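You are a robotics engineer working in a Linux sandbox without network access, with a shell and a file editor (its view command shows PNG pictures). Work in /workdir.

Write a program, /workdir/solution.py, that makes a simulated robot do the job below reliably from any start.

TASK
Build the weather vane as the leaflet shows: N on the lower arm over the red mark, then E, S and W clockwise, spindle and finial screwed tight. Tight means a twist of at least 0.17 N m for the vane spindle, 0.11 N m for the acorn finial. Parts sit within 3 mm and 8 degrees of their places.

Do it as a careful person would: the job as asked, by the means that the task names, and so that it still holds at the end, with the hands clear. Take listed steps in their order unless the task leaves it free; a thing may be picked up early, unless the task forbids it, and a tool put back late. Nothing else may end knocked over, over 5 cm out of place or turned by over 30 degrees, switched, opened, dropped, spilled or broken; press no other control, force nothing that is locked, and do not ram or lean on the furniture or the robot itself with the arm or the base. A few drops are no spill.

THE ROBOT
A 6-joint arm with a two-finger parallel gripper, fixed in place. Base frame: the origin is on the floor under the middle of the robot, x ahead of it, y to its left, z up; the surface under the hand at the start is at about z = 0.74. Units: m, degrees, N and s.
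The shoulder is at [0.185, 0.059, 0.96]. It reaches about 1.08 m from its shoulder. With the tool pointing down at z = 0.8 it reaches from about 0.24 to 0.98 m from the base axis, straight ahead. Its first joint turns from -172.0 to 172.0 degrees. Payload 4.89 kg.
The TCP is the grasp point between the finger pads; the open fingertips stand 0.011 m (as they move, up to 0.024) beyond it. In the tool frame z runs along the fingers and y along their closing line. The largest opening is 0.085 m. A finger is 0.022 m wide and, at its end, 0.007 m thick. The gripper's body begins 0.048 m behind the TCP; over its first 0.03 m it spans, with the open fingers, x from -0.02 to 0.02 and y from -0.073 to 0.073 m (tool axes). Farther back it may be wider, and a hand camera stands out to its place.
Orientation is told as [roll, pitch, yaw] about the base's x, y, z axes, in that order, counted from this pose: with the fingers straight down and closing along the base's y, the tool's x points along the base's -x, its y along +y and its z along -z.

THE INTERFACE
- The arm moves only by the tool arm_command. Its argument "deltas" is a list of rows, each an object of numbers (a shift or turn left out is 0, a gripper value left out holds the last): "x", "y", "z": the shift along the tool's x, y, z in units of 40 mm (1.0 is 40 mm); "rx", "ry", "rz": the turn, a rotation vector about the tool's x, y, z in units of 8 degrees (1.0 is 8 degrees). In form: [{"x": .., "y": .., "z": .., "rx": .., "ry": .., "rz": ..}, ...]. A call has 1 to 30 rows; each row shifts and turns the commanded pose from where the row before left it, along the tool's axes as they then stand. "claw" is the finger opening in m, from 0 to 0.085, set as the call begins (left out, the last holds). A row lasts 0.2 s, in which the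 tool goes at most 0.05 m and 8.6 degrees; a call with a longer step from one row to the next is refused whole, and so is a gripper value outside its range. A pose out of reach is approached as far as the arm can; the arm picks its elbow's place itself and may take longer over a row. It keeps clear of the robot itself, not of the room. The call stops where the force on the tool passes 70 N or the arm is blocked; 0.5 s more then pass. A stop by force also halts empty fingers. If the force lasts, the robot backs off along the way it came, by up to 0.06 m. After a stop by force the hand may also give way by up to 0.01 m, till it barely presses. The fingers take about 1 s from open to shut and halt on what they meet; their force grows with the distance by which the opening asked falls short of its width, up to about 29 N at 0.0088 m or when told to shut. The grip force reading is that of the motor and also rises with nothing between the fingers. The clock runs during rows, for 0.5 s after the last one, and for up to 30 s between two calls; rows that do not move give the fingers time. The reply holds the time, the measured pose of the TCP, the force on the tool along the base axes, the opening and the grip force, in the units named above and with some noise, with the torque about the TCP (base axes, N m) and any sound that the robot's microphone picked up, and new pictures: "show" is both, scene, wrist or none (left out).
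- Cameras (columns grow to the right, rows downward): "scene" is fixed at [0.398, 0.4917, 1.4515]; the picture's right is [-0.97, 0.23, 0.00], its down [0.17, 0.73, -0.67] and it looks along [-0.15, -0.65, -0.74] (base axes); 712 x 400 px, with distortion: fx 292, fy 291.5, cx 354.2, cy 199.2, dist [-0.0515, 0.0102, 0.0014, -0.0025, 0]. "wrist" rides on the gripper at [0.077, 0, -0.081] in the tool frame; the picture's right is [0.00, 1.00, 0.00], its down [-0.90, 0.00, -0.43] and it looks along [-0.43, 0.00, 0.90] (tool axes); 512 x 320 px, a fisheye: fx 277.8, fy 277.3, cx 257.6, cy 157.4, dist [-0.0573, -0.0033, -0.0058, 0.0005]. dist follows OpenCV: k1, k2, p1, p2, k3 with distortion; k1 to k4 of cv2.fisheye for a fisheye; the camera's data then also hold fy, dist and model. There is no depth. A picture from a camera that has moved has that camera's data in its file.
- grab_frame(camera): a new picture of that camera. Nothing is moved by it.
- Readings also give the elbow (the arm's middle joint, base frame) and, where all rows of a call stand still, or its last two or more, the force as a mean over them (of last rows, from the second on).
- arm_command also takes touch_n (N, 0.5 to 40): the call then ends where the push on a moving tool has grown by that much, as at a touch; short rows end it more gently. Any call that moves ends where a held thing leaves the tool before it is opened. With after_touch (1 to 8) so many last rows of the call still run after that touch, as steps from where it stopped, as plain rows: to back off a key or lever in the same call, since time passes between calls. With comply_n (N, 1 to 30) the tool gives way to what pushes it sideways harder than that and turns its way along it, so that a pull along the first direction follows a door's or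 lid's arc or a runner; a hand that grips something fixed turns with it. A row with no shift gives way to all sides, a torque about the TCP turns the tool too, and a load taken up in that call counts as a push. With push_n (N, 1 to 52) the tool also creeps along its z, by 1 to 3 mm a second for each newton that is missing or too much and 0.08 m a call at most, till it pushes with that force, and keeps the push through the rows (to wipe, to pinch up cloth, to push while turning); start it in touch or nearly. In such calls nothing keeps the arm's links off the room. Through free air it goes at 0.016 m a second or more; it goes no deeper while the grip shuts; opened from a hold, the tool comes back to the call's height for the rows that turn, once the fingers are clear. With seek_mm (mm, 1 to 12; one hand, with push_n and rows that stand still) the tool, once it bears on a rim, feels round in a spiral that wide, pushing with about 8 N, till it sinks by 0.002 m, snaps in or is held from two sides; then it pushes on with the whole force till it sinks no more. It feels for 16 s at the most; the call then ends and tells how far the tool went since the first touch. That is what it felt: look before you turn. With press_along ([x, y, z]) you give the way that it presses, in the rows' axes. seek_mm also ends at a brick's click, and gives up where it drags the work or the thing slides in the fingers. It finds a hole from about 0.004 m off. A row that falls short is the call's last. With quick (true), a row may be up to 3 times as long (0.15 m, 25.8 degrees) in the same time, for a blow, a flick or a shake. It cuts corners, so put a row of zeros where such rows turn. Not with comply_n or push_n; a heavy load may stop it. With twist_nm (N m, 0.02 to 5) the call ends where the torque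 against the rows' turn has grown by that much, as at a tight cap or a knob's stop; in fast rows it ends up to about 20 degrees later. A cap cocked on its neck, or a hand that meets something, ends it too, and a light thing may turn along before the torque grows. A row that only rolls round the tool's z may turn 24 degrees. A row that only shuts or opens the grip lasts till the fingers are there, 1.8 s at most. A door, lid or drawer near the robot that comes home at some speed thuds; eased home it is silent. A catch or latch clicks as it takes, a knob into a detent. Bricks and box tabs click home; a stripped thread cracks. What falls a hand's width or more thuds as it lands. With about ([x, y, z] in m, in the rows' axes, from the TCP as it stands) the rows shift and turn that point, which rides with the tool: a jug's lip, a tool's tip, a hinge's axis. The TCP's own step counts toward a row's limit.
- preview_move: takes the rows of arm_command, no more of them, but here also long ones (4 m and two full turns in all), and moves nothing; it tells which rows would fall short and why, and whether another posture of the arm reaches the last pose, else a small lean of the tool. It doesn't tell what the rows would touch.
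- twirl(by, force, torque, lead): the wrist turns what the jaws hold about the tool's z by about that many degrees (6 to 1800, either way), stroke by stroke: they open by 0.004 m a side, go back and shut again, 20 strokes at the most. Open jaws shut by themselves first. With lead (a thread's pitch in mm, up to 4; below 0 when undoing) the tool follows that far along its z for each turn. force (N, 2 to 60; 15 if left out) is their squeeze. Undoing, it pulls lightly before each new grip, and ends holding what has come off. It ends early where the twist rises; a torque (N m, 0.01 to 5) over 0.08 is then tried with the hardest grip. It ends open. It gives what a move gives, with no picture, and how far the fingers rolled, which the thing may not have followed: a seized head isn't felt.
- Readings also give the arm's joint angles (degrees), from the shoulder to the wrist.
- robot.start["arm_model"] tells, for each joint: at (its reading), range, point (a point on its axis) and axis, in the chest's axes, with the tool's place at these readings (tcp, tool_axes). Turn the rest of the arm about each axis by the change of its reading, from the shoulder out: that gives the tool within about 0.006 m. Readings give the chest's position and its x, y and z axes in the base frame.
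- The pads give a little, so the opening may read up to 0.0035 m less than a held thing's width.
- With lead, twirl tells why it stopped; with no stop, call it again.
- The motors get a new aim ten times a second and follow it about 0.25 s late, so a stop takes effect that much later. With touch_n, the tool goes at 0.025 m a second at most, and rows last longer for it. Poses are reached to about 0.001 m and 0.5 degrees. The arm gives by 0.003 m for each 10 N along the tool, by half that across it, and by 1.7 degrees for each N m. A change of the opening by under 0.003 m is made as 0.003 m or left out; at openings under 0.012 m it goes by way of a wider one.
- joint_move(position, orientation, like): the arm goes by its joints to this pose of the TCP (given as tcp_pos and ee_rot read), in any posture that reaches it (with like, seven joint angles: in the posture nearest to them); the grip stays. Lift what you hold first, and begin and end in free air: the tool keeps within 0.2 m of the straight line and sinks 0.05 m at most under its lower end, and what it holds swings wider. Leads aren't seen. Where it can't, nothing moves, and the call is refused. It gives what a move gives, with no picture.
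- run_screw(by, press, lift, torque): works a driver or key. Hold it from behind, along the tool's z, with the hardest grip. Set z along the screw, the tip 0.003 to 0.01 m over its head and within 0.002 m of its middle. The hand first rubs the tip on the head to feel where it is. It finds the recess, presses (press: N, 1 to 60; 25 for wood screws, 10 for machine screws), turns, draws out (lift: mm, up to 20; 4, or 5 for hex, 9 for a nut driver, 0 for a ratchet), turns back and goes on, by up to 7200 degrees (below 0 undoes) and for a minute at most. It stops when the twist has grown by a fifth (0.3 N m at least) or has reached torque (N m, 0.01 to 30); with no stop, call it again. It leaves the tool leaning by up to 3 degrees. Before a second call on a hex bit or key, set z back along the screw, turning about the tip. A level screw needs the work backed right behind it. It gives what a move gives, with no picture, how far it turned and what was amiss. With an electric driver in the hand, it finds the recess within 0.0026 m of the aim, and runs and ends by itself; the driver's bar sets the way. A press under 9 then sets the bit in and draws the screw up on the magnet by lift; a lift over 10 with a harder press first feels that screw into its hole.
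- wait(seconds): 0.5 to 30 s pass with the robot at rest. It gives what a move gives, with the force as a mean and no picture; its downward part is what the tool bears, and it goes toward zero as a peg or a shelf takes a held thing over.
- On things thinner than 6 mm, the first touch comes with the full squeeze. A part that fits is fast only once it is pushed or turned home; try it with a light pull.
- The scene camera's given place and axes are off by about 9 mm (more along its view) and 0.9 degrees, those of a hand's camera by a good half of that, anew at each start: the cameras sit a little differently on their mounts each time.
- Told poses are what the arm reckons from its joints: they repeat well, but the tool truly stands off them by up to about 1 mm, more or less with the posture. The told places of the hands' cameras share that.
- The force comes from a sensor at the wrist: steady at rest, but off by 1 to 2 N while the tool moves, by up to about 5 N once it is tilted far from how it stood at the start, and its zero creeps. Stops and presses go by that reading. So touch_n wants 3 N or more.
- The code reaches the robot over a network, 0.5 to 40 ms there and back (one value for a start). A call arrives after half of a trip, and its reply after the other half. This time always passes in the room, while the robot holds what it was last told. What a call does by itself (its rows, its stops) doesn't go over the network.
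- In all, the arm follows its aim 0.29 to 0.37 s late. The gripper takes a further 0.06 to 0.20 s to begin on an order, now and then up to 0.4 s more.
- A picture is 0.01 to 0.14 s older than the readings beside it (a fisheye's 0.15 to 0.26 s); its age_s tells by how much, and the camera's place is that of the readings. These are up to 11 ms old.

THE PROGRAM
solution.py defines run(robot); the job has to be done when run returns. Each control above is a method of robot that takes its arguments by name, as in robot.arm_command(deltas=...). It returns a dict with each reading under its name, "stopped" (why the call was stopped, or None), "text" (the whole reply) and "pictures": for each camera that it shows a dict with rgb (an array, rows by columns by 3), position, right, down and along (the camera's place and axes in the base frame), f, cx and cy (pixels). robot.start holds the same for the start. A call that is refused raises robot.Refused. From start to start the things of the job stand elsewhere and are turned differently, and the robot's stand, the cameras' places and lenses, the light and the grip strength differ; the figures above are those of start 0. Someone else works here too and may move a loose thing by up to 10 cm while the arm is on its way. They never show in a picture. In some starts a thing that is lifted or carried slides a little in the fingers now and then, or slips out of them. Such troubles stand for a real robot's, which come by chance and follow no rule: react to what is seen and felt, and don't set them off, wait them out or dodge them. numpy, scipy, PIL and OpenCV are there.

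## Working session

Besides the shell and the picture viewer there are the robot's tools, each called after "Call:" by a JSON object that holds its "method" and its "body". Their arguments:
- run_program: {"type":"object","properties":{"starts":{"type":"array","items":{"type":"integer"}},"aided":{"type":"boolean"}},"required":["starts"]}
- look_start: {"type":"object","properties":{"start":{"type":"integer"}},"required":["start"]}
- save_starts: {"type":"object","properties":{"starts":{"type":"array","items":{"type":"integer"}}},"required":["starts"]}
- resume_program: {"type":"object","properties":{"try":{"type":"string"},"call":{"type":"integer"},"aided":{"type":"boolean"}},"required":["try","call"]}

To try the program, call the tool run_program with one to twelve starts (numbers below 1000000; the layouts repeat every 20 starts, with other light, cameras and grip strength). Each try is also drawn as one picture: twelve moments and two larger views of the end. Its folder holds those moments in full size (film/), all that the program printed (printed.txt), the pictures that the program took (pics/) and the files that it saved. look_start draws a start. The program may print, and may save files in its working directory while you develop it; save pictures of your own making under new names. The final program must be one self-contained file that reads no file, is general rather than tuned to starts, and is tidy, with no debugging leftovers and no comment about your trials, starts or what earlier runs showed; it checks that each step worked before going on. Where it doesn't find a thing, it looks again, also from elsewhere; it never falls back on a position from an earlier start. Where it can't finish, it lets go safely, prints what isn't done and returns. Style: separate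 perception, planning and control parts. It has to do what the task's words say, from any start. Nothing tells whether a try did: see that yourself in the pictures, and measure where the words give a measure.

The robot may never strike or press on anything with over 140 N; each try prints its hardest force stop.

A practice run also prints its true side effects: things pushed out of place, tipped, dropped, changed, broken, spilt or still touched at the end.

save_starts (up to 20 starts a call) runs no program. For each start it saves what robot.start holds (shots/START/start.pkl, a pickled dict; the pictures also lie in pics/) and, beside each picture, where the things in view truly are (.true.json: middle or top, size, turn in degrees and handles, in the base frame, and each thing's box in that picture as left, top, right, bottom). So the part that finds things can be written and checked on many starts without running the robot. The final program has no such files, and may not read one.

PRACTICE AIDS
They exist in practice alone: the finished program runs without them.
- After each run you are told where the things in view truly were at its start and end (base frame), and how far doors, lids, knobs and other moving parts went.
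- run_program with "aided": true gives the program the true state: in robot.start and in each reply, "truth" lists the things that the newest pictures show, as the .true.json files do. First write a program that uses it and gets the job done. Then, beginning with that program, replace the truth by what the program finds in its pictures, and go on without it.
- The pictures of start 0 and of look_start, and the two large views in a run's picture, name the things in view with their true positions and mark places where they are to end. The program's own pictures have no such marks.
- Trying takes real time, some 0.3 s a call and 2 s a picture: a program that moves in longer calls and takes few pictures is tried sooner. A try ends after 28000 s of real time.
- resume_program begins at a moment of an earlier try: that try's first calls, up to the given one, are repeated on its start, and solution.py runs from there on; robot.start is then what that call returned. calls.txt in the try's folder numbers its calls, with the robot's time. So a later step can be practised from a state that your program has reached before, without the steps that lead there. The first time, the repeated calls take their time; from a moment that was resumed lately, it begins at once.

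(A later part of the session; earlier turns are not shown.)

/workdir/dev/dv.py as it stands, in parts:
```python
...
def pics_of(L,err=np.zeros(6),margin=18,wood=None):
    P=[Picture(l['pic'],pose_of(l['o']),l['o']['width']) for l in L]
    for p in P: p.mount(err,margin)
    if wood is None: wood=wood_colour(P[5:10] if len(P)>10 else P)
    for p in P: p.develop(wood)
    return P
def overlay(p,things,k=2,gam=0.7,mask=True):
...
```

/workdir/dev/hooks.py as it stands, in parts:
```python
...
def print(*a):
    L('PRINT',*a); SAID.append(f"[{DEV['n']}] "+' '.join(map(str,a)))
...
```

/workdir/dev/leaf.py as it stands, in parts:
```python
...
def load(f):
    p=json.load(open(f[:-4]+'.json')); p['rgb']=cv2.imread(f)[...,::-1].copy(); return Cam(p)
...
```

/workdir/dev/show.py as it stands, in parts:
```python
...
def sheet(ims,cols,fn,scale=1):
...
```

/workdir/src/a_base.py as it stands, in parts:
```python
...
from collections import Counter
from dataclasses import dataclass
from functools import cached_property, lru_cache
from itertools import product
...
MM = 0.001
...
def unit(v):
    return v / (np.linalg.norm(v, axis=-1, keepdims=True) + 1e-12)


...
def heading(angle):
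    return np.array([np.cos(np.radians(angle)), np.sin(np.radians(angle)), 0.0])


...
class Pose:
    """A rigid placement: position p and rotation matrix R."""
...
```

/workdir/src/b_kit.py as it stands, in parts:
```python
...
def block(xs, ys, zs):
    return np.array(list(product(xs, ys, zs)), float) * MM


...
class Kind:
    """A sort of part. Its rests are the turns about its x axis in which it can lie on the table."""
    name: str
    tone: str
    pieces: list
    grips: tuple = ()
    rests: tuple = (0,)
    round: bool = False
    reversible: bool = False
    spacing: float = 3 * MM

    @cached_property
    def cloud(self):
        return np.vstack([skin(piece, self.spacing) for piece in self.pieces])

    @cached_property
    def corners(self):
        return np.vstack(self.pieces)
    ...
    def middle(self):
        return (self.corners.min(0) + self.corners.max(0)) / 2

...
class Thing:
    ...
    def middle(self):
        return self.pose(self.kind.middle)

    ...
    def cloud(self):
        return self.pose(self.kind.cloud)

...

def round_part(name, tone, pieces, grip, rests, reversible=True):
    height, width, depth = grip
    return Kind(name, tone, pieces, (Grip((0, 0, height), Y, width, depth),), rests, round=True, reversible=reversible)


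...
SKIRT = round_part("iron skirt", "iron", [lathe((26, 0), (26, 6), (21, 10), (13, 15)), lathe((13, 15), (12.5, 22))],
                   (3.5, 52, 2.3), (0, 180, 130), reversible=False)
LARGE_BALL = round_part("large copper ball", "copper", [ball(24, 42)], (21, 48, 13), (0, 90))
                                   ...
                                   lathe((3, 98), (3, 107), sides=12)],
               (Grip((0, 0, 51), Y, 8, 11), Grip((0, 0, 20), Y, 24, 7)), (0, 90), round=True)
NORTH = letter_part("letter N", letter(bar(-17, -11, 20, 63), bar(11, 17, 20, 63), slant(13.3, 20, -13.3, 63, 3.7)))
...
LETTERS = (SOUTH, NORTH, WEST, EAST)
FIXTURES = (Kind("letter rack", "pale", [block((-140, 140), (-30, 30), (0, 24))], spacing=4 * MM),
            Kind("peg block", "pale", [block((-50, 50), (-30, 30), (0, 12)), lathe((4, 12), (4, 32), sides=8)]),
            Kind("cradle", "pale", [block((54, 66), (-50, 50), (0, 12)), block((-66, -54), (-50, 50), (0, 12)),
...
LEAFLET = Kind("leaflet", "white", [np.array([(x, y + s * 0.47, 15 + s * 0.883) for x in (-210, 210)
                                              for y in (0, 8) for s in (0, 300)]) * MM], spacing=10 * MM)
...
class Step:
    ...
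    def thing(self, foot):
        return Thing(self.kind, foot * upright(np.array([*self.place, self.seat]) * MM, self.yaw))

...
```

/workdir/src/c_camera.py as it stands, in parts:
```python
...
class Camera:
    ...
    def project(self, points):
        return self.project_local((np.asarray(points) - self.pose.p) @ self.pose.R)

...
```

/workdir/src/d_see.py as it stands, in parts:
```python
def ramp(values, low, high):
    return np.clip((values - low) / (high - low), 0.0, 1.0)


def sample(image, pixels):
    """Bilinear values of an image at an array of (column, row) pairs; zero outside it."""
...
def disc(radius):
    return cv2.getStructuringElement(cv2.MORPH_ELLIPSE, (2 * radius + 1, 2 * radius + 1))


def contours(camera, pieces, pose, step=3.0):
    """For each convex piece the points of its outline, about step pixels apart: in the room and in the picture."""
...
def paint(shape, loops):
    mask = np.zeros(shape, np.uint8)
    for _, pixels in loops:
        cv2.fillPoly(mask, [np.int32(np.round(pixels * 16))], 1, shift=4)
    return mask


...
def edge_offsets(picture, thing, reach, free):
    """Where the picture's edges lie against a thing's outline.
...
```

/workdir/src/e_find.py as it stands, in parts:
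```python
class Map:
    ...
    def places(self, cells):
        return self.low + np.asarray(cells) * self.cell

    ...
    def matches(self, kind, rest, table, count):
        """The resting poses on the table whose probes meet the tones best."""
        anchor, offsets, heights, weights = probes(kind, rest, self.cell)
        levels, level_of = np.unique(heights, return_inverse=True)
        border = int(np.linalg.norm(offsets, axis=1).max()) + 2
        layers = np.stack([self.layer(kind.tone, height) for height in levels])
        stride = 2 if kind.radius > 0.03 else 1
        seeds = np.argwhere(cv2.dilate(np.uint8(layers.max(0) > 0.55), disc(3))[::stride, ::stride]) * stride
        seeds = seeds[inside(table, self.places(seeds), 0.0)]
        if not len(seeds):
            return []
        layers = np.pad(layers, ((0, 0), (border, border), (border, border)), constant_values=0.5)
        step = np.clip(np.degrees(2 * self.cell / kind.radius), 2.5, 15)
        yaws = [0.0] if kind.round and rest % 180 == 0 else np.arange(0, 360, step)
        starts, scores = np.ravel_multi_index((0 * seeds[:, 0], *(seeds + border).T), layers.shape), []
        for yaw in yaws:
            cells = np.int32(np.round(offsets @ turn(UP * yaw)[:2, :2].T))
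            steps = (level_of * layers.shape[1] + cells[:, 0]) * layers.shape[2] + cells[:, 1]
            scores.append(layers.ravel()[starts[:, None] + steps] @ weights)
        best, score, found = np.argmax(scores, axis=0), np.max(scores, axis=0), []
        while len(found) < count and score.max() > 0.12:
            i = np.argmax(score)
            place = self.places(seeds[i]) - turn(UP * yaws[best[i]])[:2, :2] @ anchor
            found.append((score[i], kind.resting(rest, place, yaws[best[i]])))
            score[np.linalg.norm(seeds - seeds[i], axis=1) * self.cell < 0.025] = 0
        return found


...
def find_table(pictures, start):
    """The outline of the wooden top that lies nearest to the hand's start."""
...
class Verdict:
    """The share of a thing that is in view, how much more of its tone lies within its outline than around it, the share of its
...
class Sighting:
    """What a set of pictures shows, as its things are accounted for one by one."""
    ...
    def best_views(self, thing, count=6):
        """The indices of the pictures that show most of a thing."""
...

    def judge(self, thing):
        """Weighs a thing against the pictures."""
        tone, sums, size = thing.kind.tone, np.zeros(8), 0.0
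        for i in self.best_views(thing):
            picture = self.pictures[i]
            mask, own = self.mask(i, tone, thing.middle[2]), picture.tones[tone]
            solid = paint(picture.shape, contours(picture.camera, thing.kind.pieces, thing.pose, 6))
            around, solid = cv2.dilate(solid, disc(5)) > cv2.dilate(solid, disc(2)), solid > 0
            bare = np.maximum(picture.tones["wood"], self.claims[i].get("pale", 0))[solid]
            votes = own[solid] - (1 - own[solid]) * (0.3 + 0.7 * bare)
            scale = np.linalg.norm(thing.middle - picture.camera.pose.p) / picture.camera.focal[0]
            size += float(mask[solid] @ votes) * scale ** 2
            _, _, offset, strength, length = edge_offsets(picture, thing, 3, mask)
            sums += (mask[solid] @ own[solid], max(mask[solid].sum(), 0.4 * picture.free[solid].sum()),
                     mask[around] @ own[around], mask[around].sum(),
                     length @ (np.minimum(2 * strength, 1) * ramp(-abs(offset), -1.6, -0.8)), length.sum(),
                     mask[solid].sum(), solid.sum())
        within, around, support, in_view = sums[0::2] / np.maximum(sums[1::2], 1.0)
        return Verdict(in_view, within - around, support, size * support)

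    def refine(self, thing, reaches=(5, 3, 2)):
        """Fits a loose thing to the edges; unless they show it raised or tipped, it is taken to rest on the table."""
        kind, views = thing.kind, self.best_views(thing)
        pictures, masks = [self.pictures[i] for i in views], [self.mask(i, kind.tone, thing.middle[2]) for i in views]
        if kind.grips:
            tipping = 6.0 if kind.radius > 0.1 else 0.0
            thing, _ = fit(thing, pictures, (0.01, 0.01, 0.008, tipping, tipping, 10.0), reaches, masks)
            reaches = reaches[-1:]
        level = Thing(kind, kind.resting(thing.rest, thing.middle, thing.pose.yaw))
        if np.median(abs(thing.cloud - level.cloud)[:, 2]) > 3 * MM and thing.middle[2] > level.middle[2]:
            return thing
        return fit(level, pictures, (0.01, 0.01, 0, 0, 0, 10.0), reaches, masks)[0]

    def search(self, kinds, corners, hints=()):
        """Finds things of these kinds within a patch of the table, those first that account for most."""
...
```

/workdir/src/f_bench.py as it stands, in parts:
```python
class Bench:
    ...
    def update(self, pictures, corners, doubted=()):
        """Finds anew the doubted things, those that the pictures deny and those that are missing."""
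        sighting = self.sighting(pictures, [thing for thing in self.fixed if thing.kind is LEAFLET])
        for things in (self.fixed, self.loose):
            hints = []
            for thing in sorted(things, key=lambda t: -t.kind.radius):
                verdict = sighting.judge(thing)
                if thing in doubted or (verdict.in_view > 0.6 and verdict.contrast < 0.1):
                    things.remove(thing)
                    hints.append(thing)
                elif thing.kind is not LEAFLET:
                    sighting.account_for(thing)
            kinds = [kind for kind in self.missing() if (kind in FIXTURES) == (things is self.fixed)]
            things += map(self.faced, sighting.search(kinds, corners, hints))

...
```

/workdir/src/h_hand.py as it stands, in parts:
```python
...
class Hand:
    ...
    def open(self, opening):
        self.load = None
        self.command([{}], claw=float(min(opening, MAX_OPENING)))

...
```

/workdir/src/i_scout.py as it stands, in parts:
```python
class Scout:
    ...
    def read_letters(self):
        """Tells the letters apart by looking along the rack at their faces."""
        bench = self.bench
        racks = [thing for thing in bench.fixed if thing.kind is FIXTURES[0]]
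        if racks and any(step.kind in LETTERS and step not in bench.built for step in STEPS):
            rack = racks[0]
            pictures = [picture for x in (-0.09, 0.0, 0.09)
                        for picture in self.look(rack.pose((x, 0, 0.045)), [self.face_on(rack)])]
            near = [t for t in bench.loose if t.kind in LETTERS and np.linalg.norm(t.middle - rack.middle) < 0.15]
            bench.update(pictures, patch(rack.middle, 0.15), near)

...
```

View /workdir/pics/a.png

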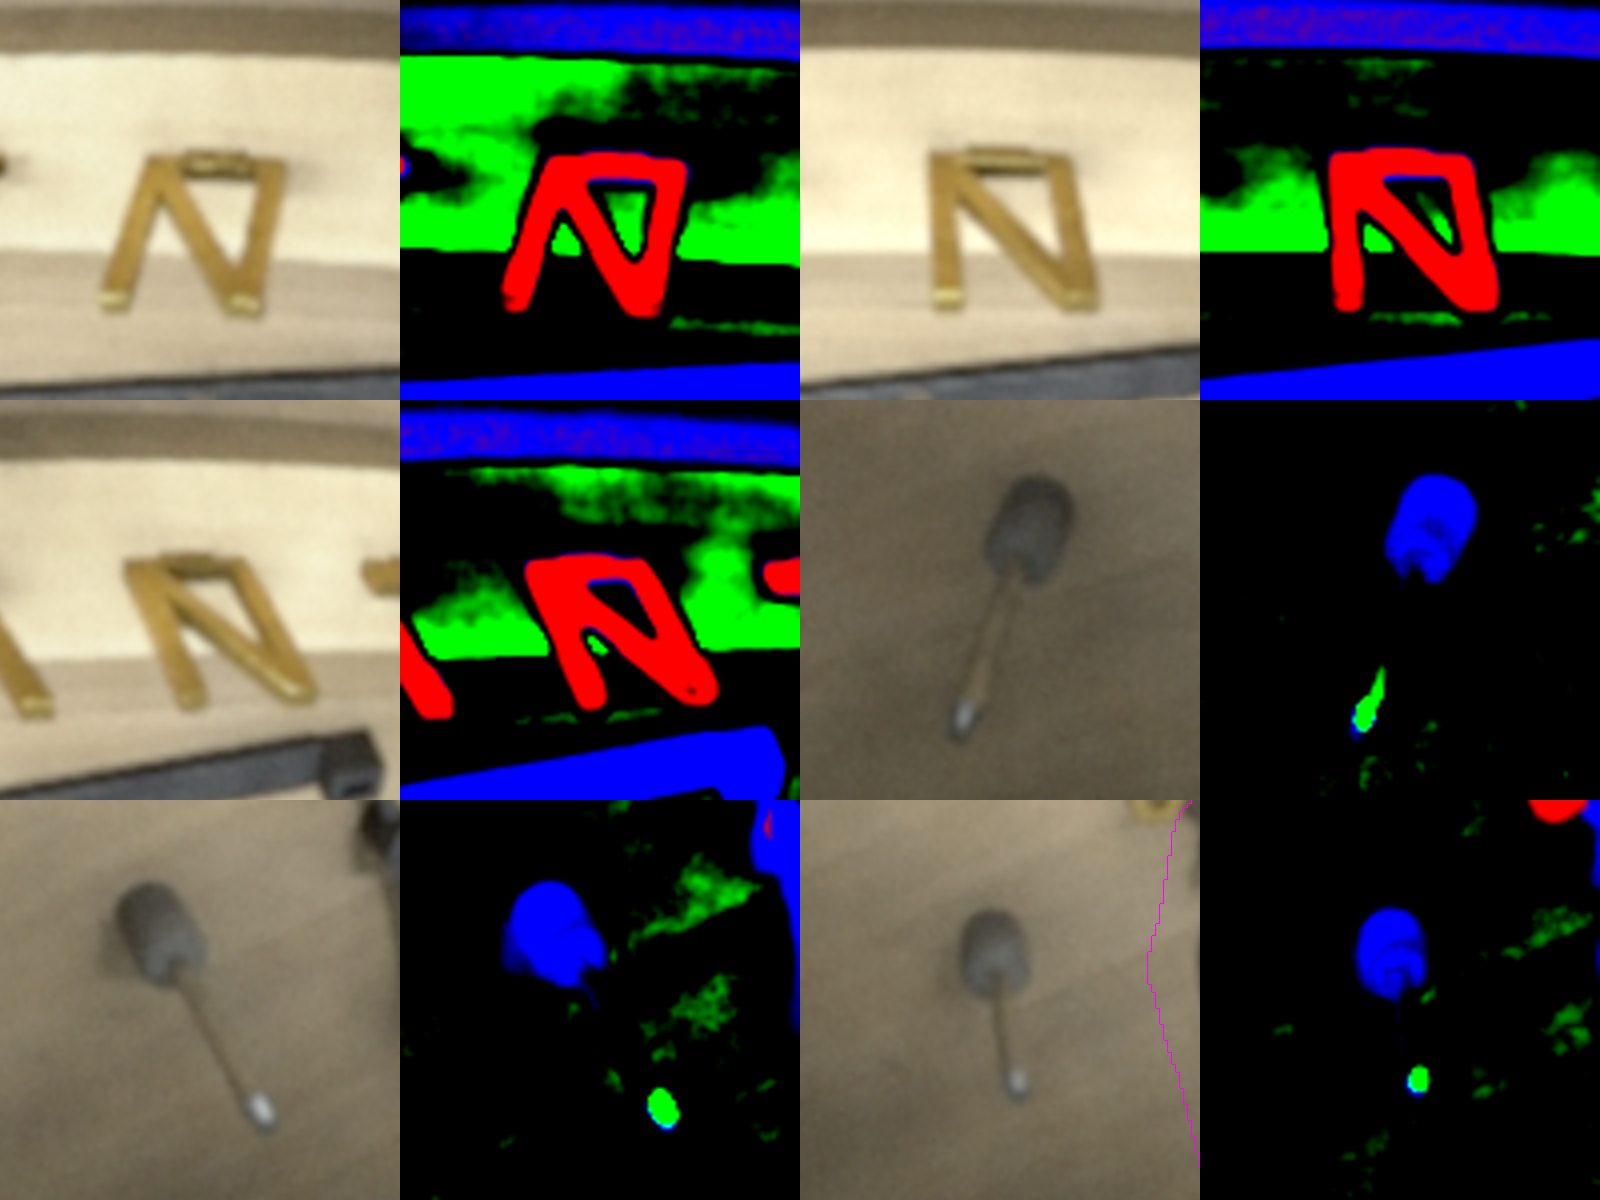

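```bash
cd /workdir; cat > dev/ed.py <<'E'
def sub(f,a,b,n=1):
    p='/workdir/src/'+f; s=open(p).read(); assert s.count(a)>=1,(f,a); assert n==0 or s.count(a)==n,(f,a,s.count(a)); open(p,'w').write(s.replace(a,b))
def between(f,a,b,new):
    p='/workdir/src/'+f; s=open(p).read(); i=s.index(a); j=s.index(b,i+1) if b else len(s); open(p,'w').write(s[:i]+new+s[j:])
E
cd dev; python - <<'E'
from ed import *
sub('b_kit.py','''    reversible: bool = False
''','''    polished: int = 0
''')
sub('b_kit.py','''"""A sort of part. Its rests are the turns about its x axis in which it can lie on the table."""''','''"""A sort of part. Its rests are the turns about its x axis in which it can lie on the table; its last pieces may
    be polished, and then mirror what is around them."""''')
sub('b_kit.py','''def round_part(name, tone, pieces, grip, rests, reversible=True):''','''def round_part(name, tone, pieces, grip, rests):''')
sub('b_kit.py',', rests, round=True, reversible=reversible)',', rests, round=True)')
sub('b_kit.py',', reversible=False)',')',0)
sub('b_kit.py','(0, 90), round=True)','(0, 90), round=True, polished=2)')
sub('b_kit.py','''FIXTURES = (Kind("letter rack", "pale", [block((-140, 140), (-30, 30), (0, 24))], spacing=4 * MM),
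''','''RACK = Kind("letter rack", "pale", [block((-140, 140), (-30, 30), (0, 24))], spacing=4 * MM)
RACK_SLOTS = [Pose((x * MM, 0, 9 * MM)) for x in (-105, -35, 35, 105)]
FIXTURES = (RACK,
''')
sub('i_scout.py','thing.kind is FIXTURES[0]','thing.kind is RACK')
sub('e_find.py','''            scores.append(layers.ravel()[starts[:, None] + steps] @ weights)
''','''            scores.append(layers.ravel()[starts[:, None] + steps] @ weights)
            if kind is LEAFLET:
                scores[-1] *= unit(self.places(seeds)) @ heading(yaw + 90)[:2] > 0.3
''')
between('e_find.py','    def judge','    def refine','''    def judge(self, thing):
        """Weighs a thing against the pictures."""
        kind, sums, size = thing.kind, np.zeros(8), 0.0
        matt = Thing(replace(kind, pieces=kind.pieces[:len(kind.pieces) - kind.polished]), thing.pose)
        for i in self.best_views(thing):
            picture = self.pictures[i]
            mask, own = self.mask(i, kind.tone, thing.middle[2]), picture.tones[kind.tone]
            loops = contours(picture.camera, kind.pieces, thing.pose, 6)
            whole, solid = paint(picture.shape, loops), paint(picture.shape, loops[:len(matt.kind.pieces)]) > 0
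            around = cv2.dilate(whole, disc(5)) > cv2.dilate(whole, disc(2))
            bare = np.maximum(picture.tones["wood"], self.claims[i].get("pale", 0))[solid]
            votes = mask[whole > 0] @ own[whole > 0] - mask[solid] @ ((1 - own[solid]) * (0.3 + 0.7 * bare))
            size += votes * (np.linalg.norm(thing.middle - picture.camera.pose.p) / picture.camera.focal[0]) ** 2
            _, _, offset, strength, length = edge_offsets(picture, matt, 3, mask)
            sums += (mask[solid] @ own[solid], max(mask[solid].sum(), 0.4 * picture.free[solid].sum()),
                     mask[around] @ own[around], mask[around].sum(),
                     length @ (np.minimum(2 * strength, 1) * ramp(-abs(offset), -1.6, -0.8)), length.sum(),
                     mask[solid].sum(), solid.sum())
        within, around, support, in_view = sums[0::2] / np.maximum(sums[1::2], 1.0)
        return Verdict(in_view, within - around, support, size * (0.1 + support))

''')
sub('a_base.py','from dataclasses import dataclass\n','from dataclasses import dataclass, replace\n')
sub('f_bench.py','''            hints = []
''','''            hints = [Thing(NORTH, rack.pose * slot) for rack in self.fixed if rack.kind is RACK for slot in RACK_SLOTS]
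''')
E
cat > t.py <<'E'
from dv import *
cal=pickle.load(open('cal.pkl','rb')); ims=[]
for s in cal:
    d=pickle.load(open(f'../runs/014_start{s}/log.pkl','rb'))
    P0=pics_of(d['log'][5:10]); P=pics_of(d['log'],cal[s][0],10)
    tb=find_table(P0,cal[s][1]); a=Sighting(P0,tb,[]).search([LEAFLET],tb)
    tb=find_table(P,cal[s][1]); S=Sighting(P,tb,[]); b=S.search([LEAFLET],tb)
    print(s,[(t.middle.round(3),round(t.pose.yaw)) for t in a+b],Sighting(P,tb,[]).judge(b[0]))
    k=max(P,key=lambda p:sample(p.free,p.camera.project(b[0].cloud)).mean()+sample(p.free,p.camera.project(b[0].cloud[b[0].cloud[:,2]>1.0])).mean()); ims.append(overlay(k,b,k=1))
sheet(ims,3,'a.png')
E
python t.py | sed 's/np.float64//g' | cut -c1-220
```

```text
0 [(array([ 0.64, -0.53,  0.87]), -131), (array([ 0.71, -0.46,  0.87]), -131)] Verdict(in_view=(0.7449345638458731), contrast=(0.8388093846209028), support=(0.6787701560108828), merit=(0.18548660887603347))
1 [(array([ 0.72, -0.64,  0.87]), -131), (array([ 0.73, -0.63,  0.87]), -131)] Verdict(in_view=(0.7101412102030441), contrast=(0.7606495479443608), support=(0.6369155651693557), merit=(0.16732113888927533))
2 [(array([ 0.84, -0.5 ,  0.87]), -137), (array([ 0.84, -0.5 ,  0.87]), -137)] Verdict(in_view=(0.6816451761831883), contrast=(0.8636093579412697), support=(0.8678429932147743), merit=(0.21514052576302212))
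5 [(array([ 0.91, -0.57,  0.87]), -130), (array([ 0.91, -0.57,  0.87]), -130)] Verdict(in_view=(0.5981525202661427), contrast=(0.8982263775555897), support=(0.8547358565642089), merit=(0.14905328952527902))
7 [(array([ 0.85, -0.6 ,  0.87]), -141), (array([ 0.85, -0.6 ,  0.87]), -141)] Verdict(in_view=(0.7037484819862366), contrast=(0.8857385993567789), support=(0.7854475273519969), merit=(0.16665622439964436))
8 [(array([ 0.92, -0.49,  0.87]), -137), (array([ 0.92, -0.49,  0.87]), -137)] Verdict(in_view=(0.5865480302054674), contrast=(0.8921879159073138), support=(0.9566740373828014), merit=(0.11630231020272483))
9 [(array([ 0.82, -0.68,  0.87]), -138), (array([ 0.8 , -0.7 ,  0.87]), -138)] Verdict(in_view=(0.629799001078949), contrast=(0.9016070520081456), support=(0.8964912029796214), merit=(0.18946604122756394))
10 [(array([ 0.6 , -0.65,  0.87]), -134), (array([ 0.61, -0.65,  0.87]), -134)] Verdict(in_view=(0.7112724543949498), contrast=(0.7912193474386203), support=(0.8503621739186232), merit=(0.23790628479182344))
11 [(array([ 0.6 , -0.58,  0.87]), -124), (array([ 0.6 , -0.59,  0.87]), -125)] Verdict(in_view=(0.7500190178115389), contrast=(0.8381093810692667), support=(0.8651689946291231), merit=(0.22629972057792538))
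13 [(array([ 0.8 , -0.55,  0.87]), -135), (array([ 0.8 , -0.55,  0.87]), -135)] Verdict(in_view=(0.673346485905083), contrast=(0.8545705572159974), support=(0.8467954588708279), merit=(0.22632787342561025))
14 [(array([ 0.81, -0.57,  0.87]), -140), (array([ 0.8 , -0.56,  0.87]), -140)] Verdict(in_view=(0.7490163515585079), contrast=(0.8734615093420811), support=(0.8678467050764034), merit=(0.14711791422043155))
16 [(array([ 0.74, -0.55,  0.87]), -138), (array([ 0.74, -0.56,  0.87]), -138)] Verdict(in_view=(0.7509822826278523), contrast=(0.895987089248676), support=(0.8596202942196967), merit=(0.14665361513577088))
```

View /workdir/pics/a.png

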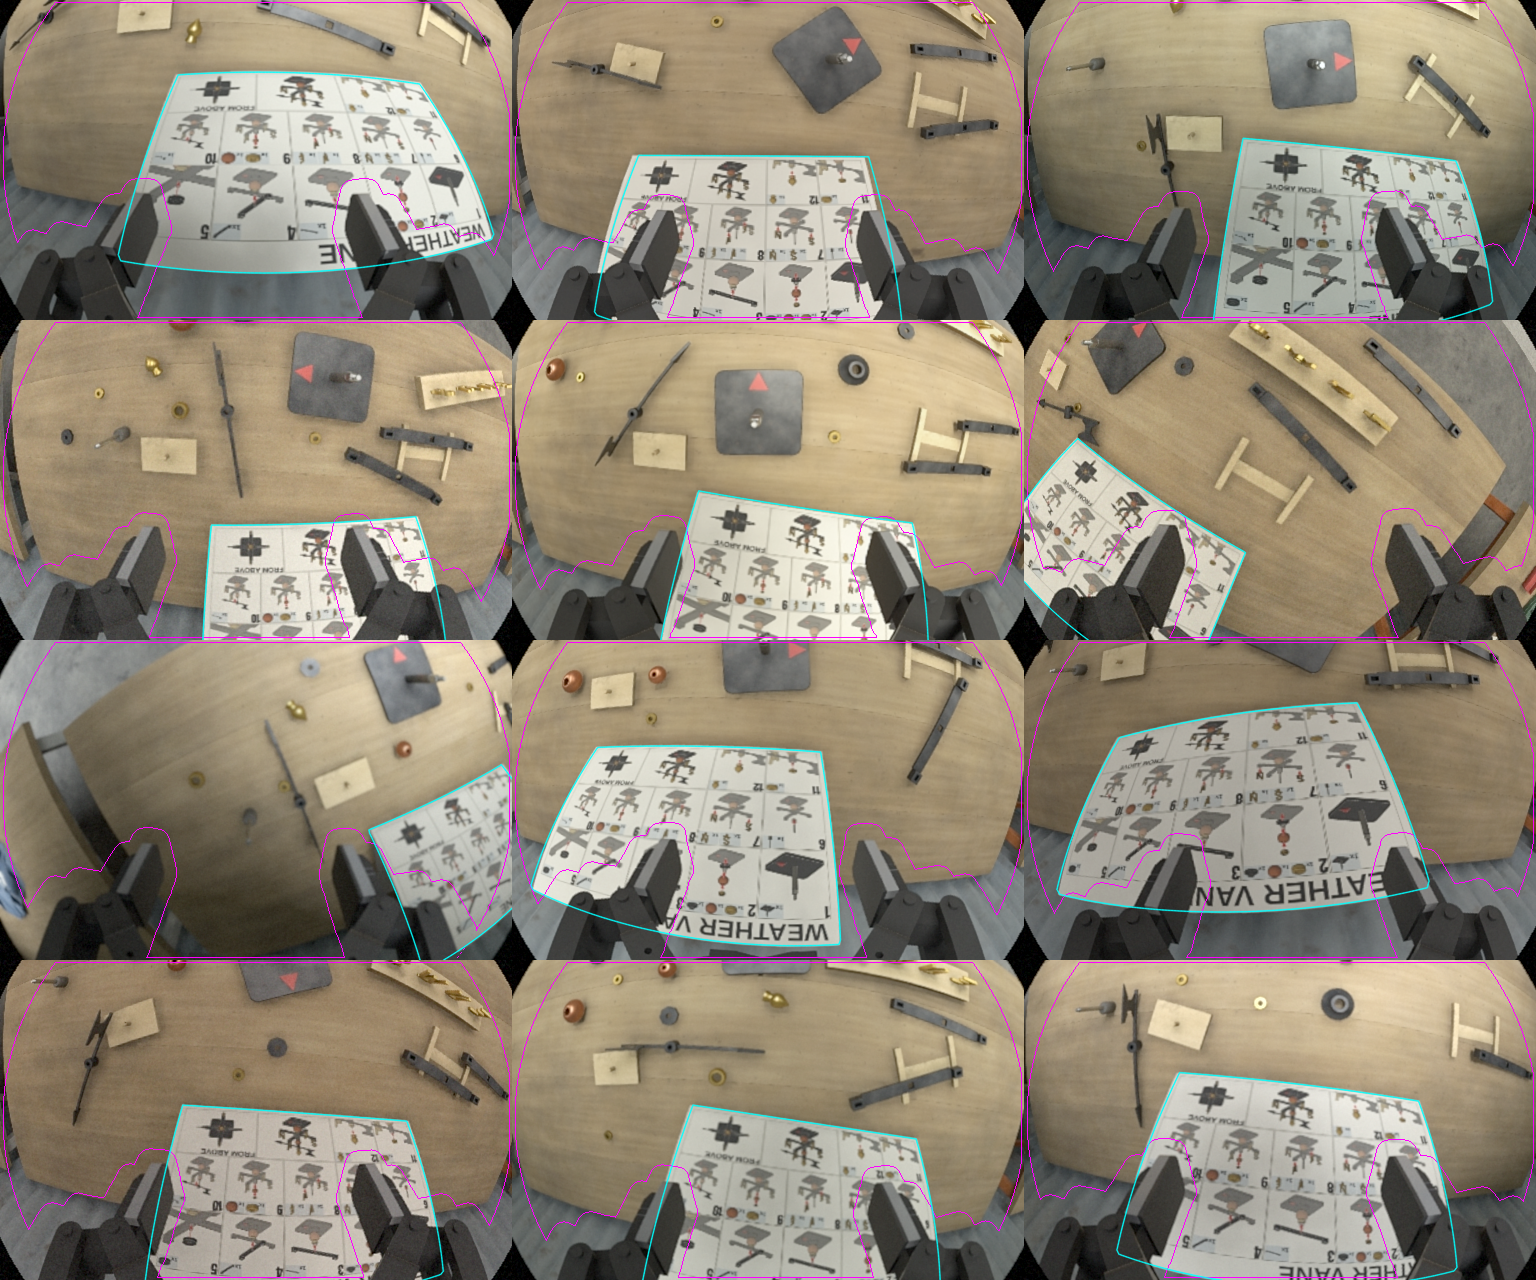

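```bash
cd /workdir; cat build.sh; wc -l src/*; cat src/a_base.py src/b_kit.py
```

```text
#!/bin/bash
cd /workdir; cat src/[a-z]_*.py > solution.py; for f in "$@"; do cat dev/$f.py >> solution.py; done; python -c "import ast;ast.parse(open('solution.py').read())"; wc -l solution.py
  106 src/a_base.py
  231 src/b_kit.py
   29 src/c_camera.py
  199 src/d_see.py
  226 src/e_find.py
   89 src/f_bench.py
  304 src/g_plan.py
  113 src/h_hand.py
  154 src/i_scout.py
  237 src/j_job.py
 1688 total
"""Builds the weather vane of the leaflet with a six-joint arm and its hand camera.

The file has five parts: geometry and the kit's shapes, perception, planning, control, and the job itself.
Lengths are in metres and angles in degrees; the kit's drawings are written in millimetres.
"""
from collections import Counter
from dataclasses import dataclass, replace
from functools import cached_property, lru_cache
from itertools import product

import cv2
import numpy as np
from scipy.spatial import ConvexHull, cKDTree
from scipy.spatial.transform import Rotation

# ======================================================================================================================
# Geometry
# ======================================================================================================================

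MM = 0.001
TABLE_Z = 0.74
X, Y, UP = np.eye(3)
FINGERS_DOWN = np.diag([-1.0, 1.0, -1.0])


def unit(v):
    return v / (np.linalg.norm(v, axis=-1, keepdims=True) + 1e-12)


def wrap(angle):
    return (angle + 180.0) % 360.0 - 180.0


def heading(angle):
    return np.array([np.cos(np.radians(angle)), np.sin(np.radians(angle)), 0.0])


def bearing(v):
    return float(np.degrees(np.arctan2(v[1], v[0])))


def angle_between(a, b):
    return float(np.degrees(np.arccos(np.clip(unit(a) @ unit(b), -1.0, 1.0))))


def turn(rotvec):
    """Rotation matrix of a rotation vector in degrees."""
    return cv2.Rodrigues(np.radians(np.asarray(rotvec, float)))[0]


def rotvec_of(rotation):
    return Rotation.from_matrix(rotation).as_rotvec(degrees=True)


def swing(a, b):
    """Rotation vector of the shortest turn from direction a to direction b."""
    return unit(np.cross(a, b)) * angle_between(a, b)


class Pose:
    """A rigid placement: position p and rotation matrix R."""

    def __init__(self, p=(0.0, 0.0, 0.0), R=None):
        self.p = np.array(p, float)
        self.R = np.eye(3) if R is None else R

    def __mul__(self, other):
        return Pose(self.p + self.R @ other.p, self.R @ other.R)

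    def __call__(self, points):
        return np.asarray(points) @ self.R.T + self.p

    def inverse(self):
        return Pose(-self.R.T @ self.p, self.R.T)

    def shifted(self, shift):
        return Pose(self.p + shift, self.R)

    def raised(self, height):
        return self.shifted(UP * height)

    def turned(self, rotvec, about=None):
        about = self.p if about is None else about
        R = turn(rotvec)
        return Pose(about + R @ (self.p - about), R @ self.R)

    def gap(self, other):
        """Distance and angle to another pose."""
        return float(np.linalg.norm(self.p - other.p)), float(np.linalg.norm(rotvec_of(self.R.T @ other.R)))

    @property
    def yaw(self):
        return bearing(self.R[:, 0])

    @property
    def lean(self):
        return angle_between(self.R[:, 2], UP)


def upright(p, yaw=0.0):
    return Pose(p, turn(UP * yaw))


def hand_rotation(yaw, tilt=0.0):
    """Fingers down, the camera behind them as seen along yaw; a positive tilt swings the fingers away from it."""
    return turn(UP * yaw) @ turn(Y * -tilt) @ FINGERS_DOWN


# ======================================================================================================================
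# The kit: every part is a set of convex pieces, with its origin at the bottom of its hole or tenon and z up as built
# ======================================================================================================================

def lathe(*profile, sides=24):
    """Solid of revolution through (radius, height) pairs."""
    return np.vstack([[heading(a) * r + UP * z for a in np.arange(sides) * 360 / sides] for r, z in profile]) * MM


def block(xs, ys, zs):
    return np.array(list(product(xs, ys, zs)), float) * MM


def plate(outline, thickness):
    """Upright plate with an outline in x and z."""
    return np.array([(x, y, z) for x, z in outline for y in (-thickness / 2, thickness / 2)], float) * MM


def ball(radius, height):
    heights = radius * np.sin(np.linspace(-1, 1, 11) * np.arcsin(height / 2 / radius))
    return lathe(*[(np.sqrt(radius ** 2 - z ** 2), z + height / 2) for z in heights])


def letter(*strokes):
    """A letter on its bar and tenon; each stroke is a convex outline in x and z."""
    return [block((-6, 6), (-3, 3), (0, 16)), block((-17, 17), (-3, 3), (16, 20))] + [plate(s, 6) for s in strokes]


def bar(x0, x1, z0, z1):
    return list(product((x0, x1), (z0, z1)))


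def slant(x0, z0, x1, z1, half):
    return [(x0 - half, z0), (x0 + half, z0), (x1 - half, z1), (x1 + half, z1)]


def bent(*spine):
    """Strokes, 6 mm wide, along a curved line."""
    spine = np.array(spine, float)
    side = unit(np.gradient(spine, axis=0))[:, ::-1] * (3, -3)
    return [np.vstack([spine[i:i + 2] + side[i:i + 2], spine[i:i + 2] - side[i:i + 2]]) for i in range(len(spine) - 1)]


def skin(piece, spacing):
    """Points that cover the surface of a convex piece about evenly."""
    points = []
    for a, b, c in piece[ConvexHull(piece).simplices]:
        n = int(max(np.linalg.norm(b - a), np.linalg.norm(c - a), np.linalg.norm(c - b)) / spacing * 2) + 1
        u, v = np.triu_indices(n + 1)
        points.append(a + np.outer(u, b - a) / n + np.outer(n - v, c - a) / n)
    points = np.vstack([piece] + points)
    return points[np.unique(np.round(points / spacing), axis=0, return_index=True)[1]]


@dataclass(frozen=True)
class Grip:
    """Where the pads take a part (mm): the point between them, their closing line, the width there, and how far the
    fingertips should reach past that point."""
    point: tuple
    axis: tuple
    width: float
    depth: float


@dataclass(eq=False)
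class Kind:
    """A sort of part. Its rests are the turns about its x axis in which it can lie on the table; its last pieces may
    be polished, and then mirror what is around them."""
    name: str
    tone: str
    pieces: list
    grips: tuple = ()
    rests: tuple = (0,)
    round: bool = False
    polished: int = 0
    spacing: float = 3 * MM

    @cached_property
    def cloud(self):
        return np.vstack([skin(piece, self.spacing) for piece in self.pieces])

    @cached_property
    def corners(self):
        return np.vstack(self.pieces)

    @cached_property
    def middle(self):
        return (self.corners.min(0) + self.corners.max(0)) / 2

    @cached_property
    def radius(self):
        return float(np.linalg.norm(self.corners - self.middle, axis=1).max())

    def resting(self, rest, place=(0.0, 0.0), yaw=0.0):
        """The pose in which the part lies on the table with its middle over the place."""
        R = turn(UP * yaw) @ turn(X * rest)
        p = np.array([place[0], place[1], 0.0]) - R @ self.middle
        p[2] = TABLE_Z - (self.corners @ R[2]).min()
        return Pose(p, R)


@dataclass(eq=False)
class Thing:
    kind: Kind
    pose: Pose

    @property
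    def middle(self):
        return self.pose(self.kind.middle)

    @property
    def cloud(self):
        return self.pose(self.kind.cloud)

    @property
    def rest(self):
        """The rest of its kind that is nearest to how it lies."""
        return min(self.kind.rests, key=lambda rest: angle_between(turn(X * rest)[2], self.pose.R[2]))


def round_part(name, tone, pieces, grip, rests):
    height, width, depth = grip
    return Kind(name, tone, pieces, (Grip((0, 0, height), Y, width, depth),), rests, round=True)


def letter_part(name, pieces):
    return Kind(name, "brass", pieces, (Grip((0, 0, 48), Y, 6, 12), Grip((0, 0, 21), X, 34, 4)), (0, 90, -90))


PLATE = np.array([heading(quarter + a) * 14 + heading(quarter + 45) * 54 * np.sqrt(2) + UP * z
                  for quarter in (0, 90, 180, 270) for a in range(0, 91, 18) for z in (0, 12)]) * MM
FOOT = Kind("foot", "iron", [PLATE, lathe((7.8, 12), (7.8, 92)), block((-5.5, 5.5), (-5.5, 5.5), (92, 106)),
                             lathe((4, 106), (4, 125), sides=12)], spacing=4 * MM)
MARK = Kind("red mark", "copper", [np.array([(x, y, z) for x, y in ((35, -15.5), (35, 15.5), (65, 0))
                                             for z in (12, 12.3)]) * MM])
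SKIRT = round_part("iron skirt", "iron", [lathe((26, 0), (26, 6), (21, 10), (13, 15)), lathe((13, 15), (12.5, 22))],
                   (3.5, 52, 2.3), (0, 180, 130))
LARGE_BALL = round_part("large copper ball", "copper", [ball(24, 42)], (21, 48, 13), (0, 90))
COLLAR = round_part("wide brass collar", "brass", [lathe((12, 0), (14.5, 4), (14.5, 11), (12, 15))],
                    (7.5, 29, 6), (0, 90))
ARM = Kind("compass arm", "iron", [block((-94, 94), (-11, 11), (0, 8)), block((94, 116), (-8.5, 8.5), (0, 20)),
                                   block((-116, -94), (-8.5, 8.5), (0, 20))], (Grip((0, 0, 4), Y, 22, 2.8),))
WASHER = round_part("iron washer", "iron", [lathe((15.6, 0), (15.6, 8))], (4, 31, 2.8), (0,))
SPINDLE = Kind("spindle", "iron", [lathe((12, 0), (12, 30)), lathe((4, 30), (4, 98), sides=12),
                                   lathe((3, 98), (3, 107), sides=12)],
               (Grip((0, 0, 51), Y, 8, 11), Grip((0, 0, 20), Y, 24, 7)), (0, 90), round=True, polished=2)
NORTH = letter_part("letter N", letter(bar(-17, -11, 20, 63), bar(11, 17, 20, 63), slant(13.3, 20, -13.3, 63, 3.7)))
EAST = letter_part("letter E", letter(bar(-17, -11, 20, 63), bar(-11, 17, 20, 26), bar(-11, 11.5, 38.5, 44.5),
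                                      bar(-11, 17, 57, 63)))
SOUTH = letter_part("letter S", letter(*bent((12, 55), (7, 59), (0, 60), (-7, 59), (-12, 55.5), (-13, 50), (-10, 45),
                                             (10, 38), (13, 33), (12, 27), (7, 23.5), (0, 23), (-7, 24), (-12, 28))))
WEST = letter_part("letter W", letter(slant(-10.5, 20, -21.3, 63, 3.2), slant(-10.5, 20, 0, 54, 3.2),
                                      slant(10.5, 20, 0, 54, 3.2), slant(10.5, 20, 21.3, 63, 3.2)))
SMALL_BALL = round_part("small copper ball", "copper", [ball(16, 28)], (14, 32, 8), (0, 90))
RING = round_part("small brass ring", "brass", [lathe((8, 0), (10, 2.5), (10, 5.5), (8, 8))], (4, 20, 2.8), (0,))
ARROW = Kind("vane arrow", "iron",
             [lathe((10, 0), (10, 26)), lathe((3, -100), (3, 108), sides=10) @ turn(Y * 90).T + UP * 13 * MM,
              plate([(107, 1.5), (107, 24.5), (150, 13)], 4),
              plate([(-90, 15), (-50, 15), (-50, 20), (-60, 27), (-80, 27), (-90, 20)], 4),
              plate(bar(-80, -60, 27, 42), 4), plate([(-84, 42), (-54, 42), (-40, 50), (-40, 56), (-107, 56)], 4)],
             (Grip((0, 0, 16), Y, 20, 10), Grip((0, 0, 23), X, 20, 3)), (0, 90, -90))
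FINIAL = round_part("acorn finial", "brass",
                    [lathe((8, 0), (9, 1.5), (9, 4), (7, 10)),
                     lathe((7, 10), (10, 13), (11.6, 16.5), (12, 20), (11, 24), (8.5, 28.5), (5.5, 32.5)),
                     lathe((5.5, 32.5), (0.7, 41))], (19.5, 24, 7), (0, 83))
LETTERS = (SOUTH, NORTH, WEST, EAST)
RACK = Kind("letter rack", "pale", [block((-140, 140), (-30, 30), (0, 24))], spacing=4 * MM)
RACK_SLOTS = [Pose((x * MM, 0, 9 * MM)) for x in (-105, -35, 35, 105)]
FIXTURES = (RACK,
            Kind("peg block", "pale", [block((-50, 50), (-30, 30), (0, 12)), lathe((4, 12), (4, 32), sides=8)]),
            Kind("cradle", "pale", [block((54, 66), (-50, 50), (0, 12)), block((-66, -54), (-50, 50), (0, 12)),
                                    block((-54, 54), (-12, 12), (0, 4))]))
LEAFLET = Kind("leaflet", "white", [np.array([(x, y + s * 0.47, 15 + s * 0.883) for x in (-210, 210)
                                              for y in (0, 8) for s in (0, 300)]) * MM], spacing=10 * MM)

# The gripper in the tool frame, as boxes (low corner, high corner).
EYE = Pose((0.077, 0.0, -0.081), np.array([(0, 1, 0), (-0.9026, 0, -0.4305), (-0.4305, 0, 0.9026)]).T)
MAX_OPENING = 0.085


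def fingertip(opening):
    """How far the fingertips stand beyond the TCP."""
    return float(np.interp(opening / MM, (0, 12, 25, 40, 55, 70, 85), (23.8, 24.4, 24, 22.4, 19.6, 15.9, 10.5))) * MM


def finger_boxes(opening):
    inner, tip = opening / 2 / MM, fingertip(opening) / MM
    right = np.array([((-11, inner, tip - 12), (11, inner + 7.5, tip)),
                      ((-11, inner, tip - 38), (11, inner + 13, tip - 12)),
                      ((-14, inner + 2, tip - 52), (14, inner + 26, tip - 37)),
                      ((-20, inner + 8, -60), (20, inner * 0.6 + 46, tip - 50))]) * MM
    left = right * (1, -1, 1)
    return np.sort(np.vstack([right, left]), axis=1)


def hand_boxes(opening):
    span = 63 + 10 * opening / MAX_OPENING
    body = np.array([((-20, -span, -78), (20, span, -48)), ((-38, -44, -150), (38, 44, -78)),
                     ((-46, -46, -300), (46, 46, -150)), ((55, -22, -120), (108, 22, -66))]) * MM
    return np.vstack([finger_boxes(opening), body])


@dataclass(frozen=True)
class Step:
    """One part of the leaflet (mm over the table): the height of its seat, the height at which it meets its post or
    socket, where it stands and how it is turned against the red mark, and for a screw the twist that is tight."""
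    kind: Kind
    seat: float
    entry: float
    place: tuple = (0, 0)
    yaw: float = 0.0
    tight: float = 0.0

    def thing(self, foot):
        return Thing(self.kind, foot * upright(np.array([*self.place, self.seat]) * MM, self.yaw))

    def goals(self, foot):
        """All poses of the part that look the same."""
        pose = self.thing(foot).pose
        spacing = 15 if self.kind.round else 180 if self.kind is ARM else 360
        return [pose.turned(UP * spin) for spin in range(0, 360, spacing)]


STEPS = (Step(SKIRT, 12, 125), Step(LARGE_BALL, 34, 125), Step(COLLAR, 76, 125),
         Step(ARM, 92, 125), Step(ARM, 100, 125, yaw=90), Step(WASHER, 108, 125), Step(SPINDLE, 116, 125, tight=0.17),
         Step(SOUTH, 97, 112, (-105, 0)), Step(NORTH, 97, 112, (105, 0)),
         Step(WEST, 105, 120, (0, 105), 90), Step(EAST, 105, 120, (0, -105), 90),
         Step(SMALL_BALL, 146, 223), Step(RING, 174, 223), Step(ARROW, 182, 223), Step(RING, 208, 223),
         Step(FINIAL, 216, 223, tight=0.11))
```

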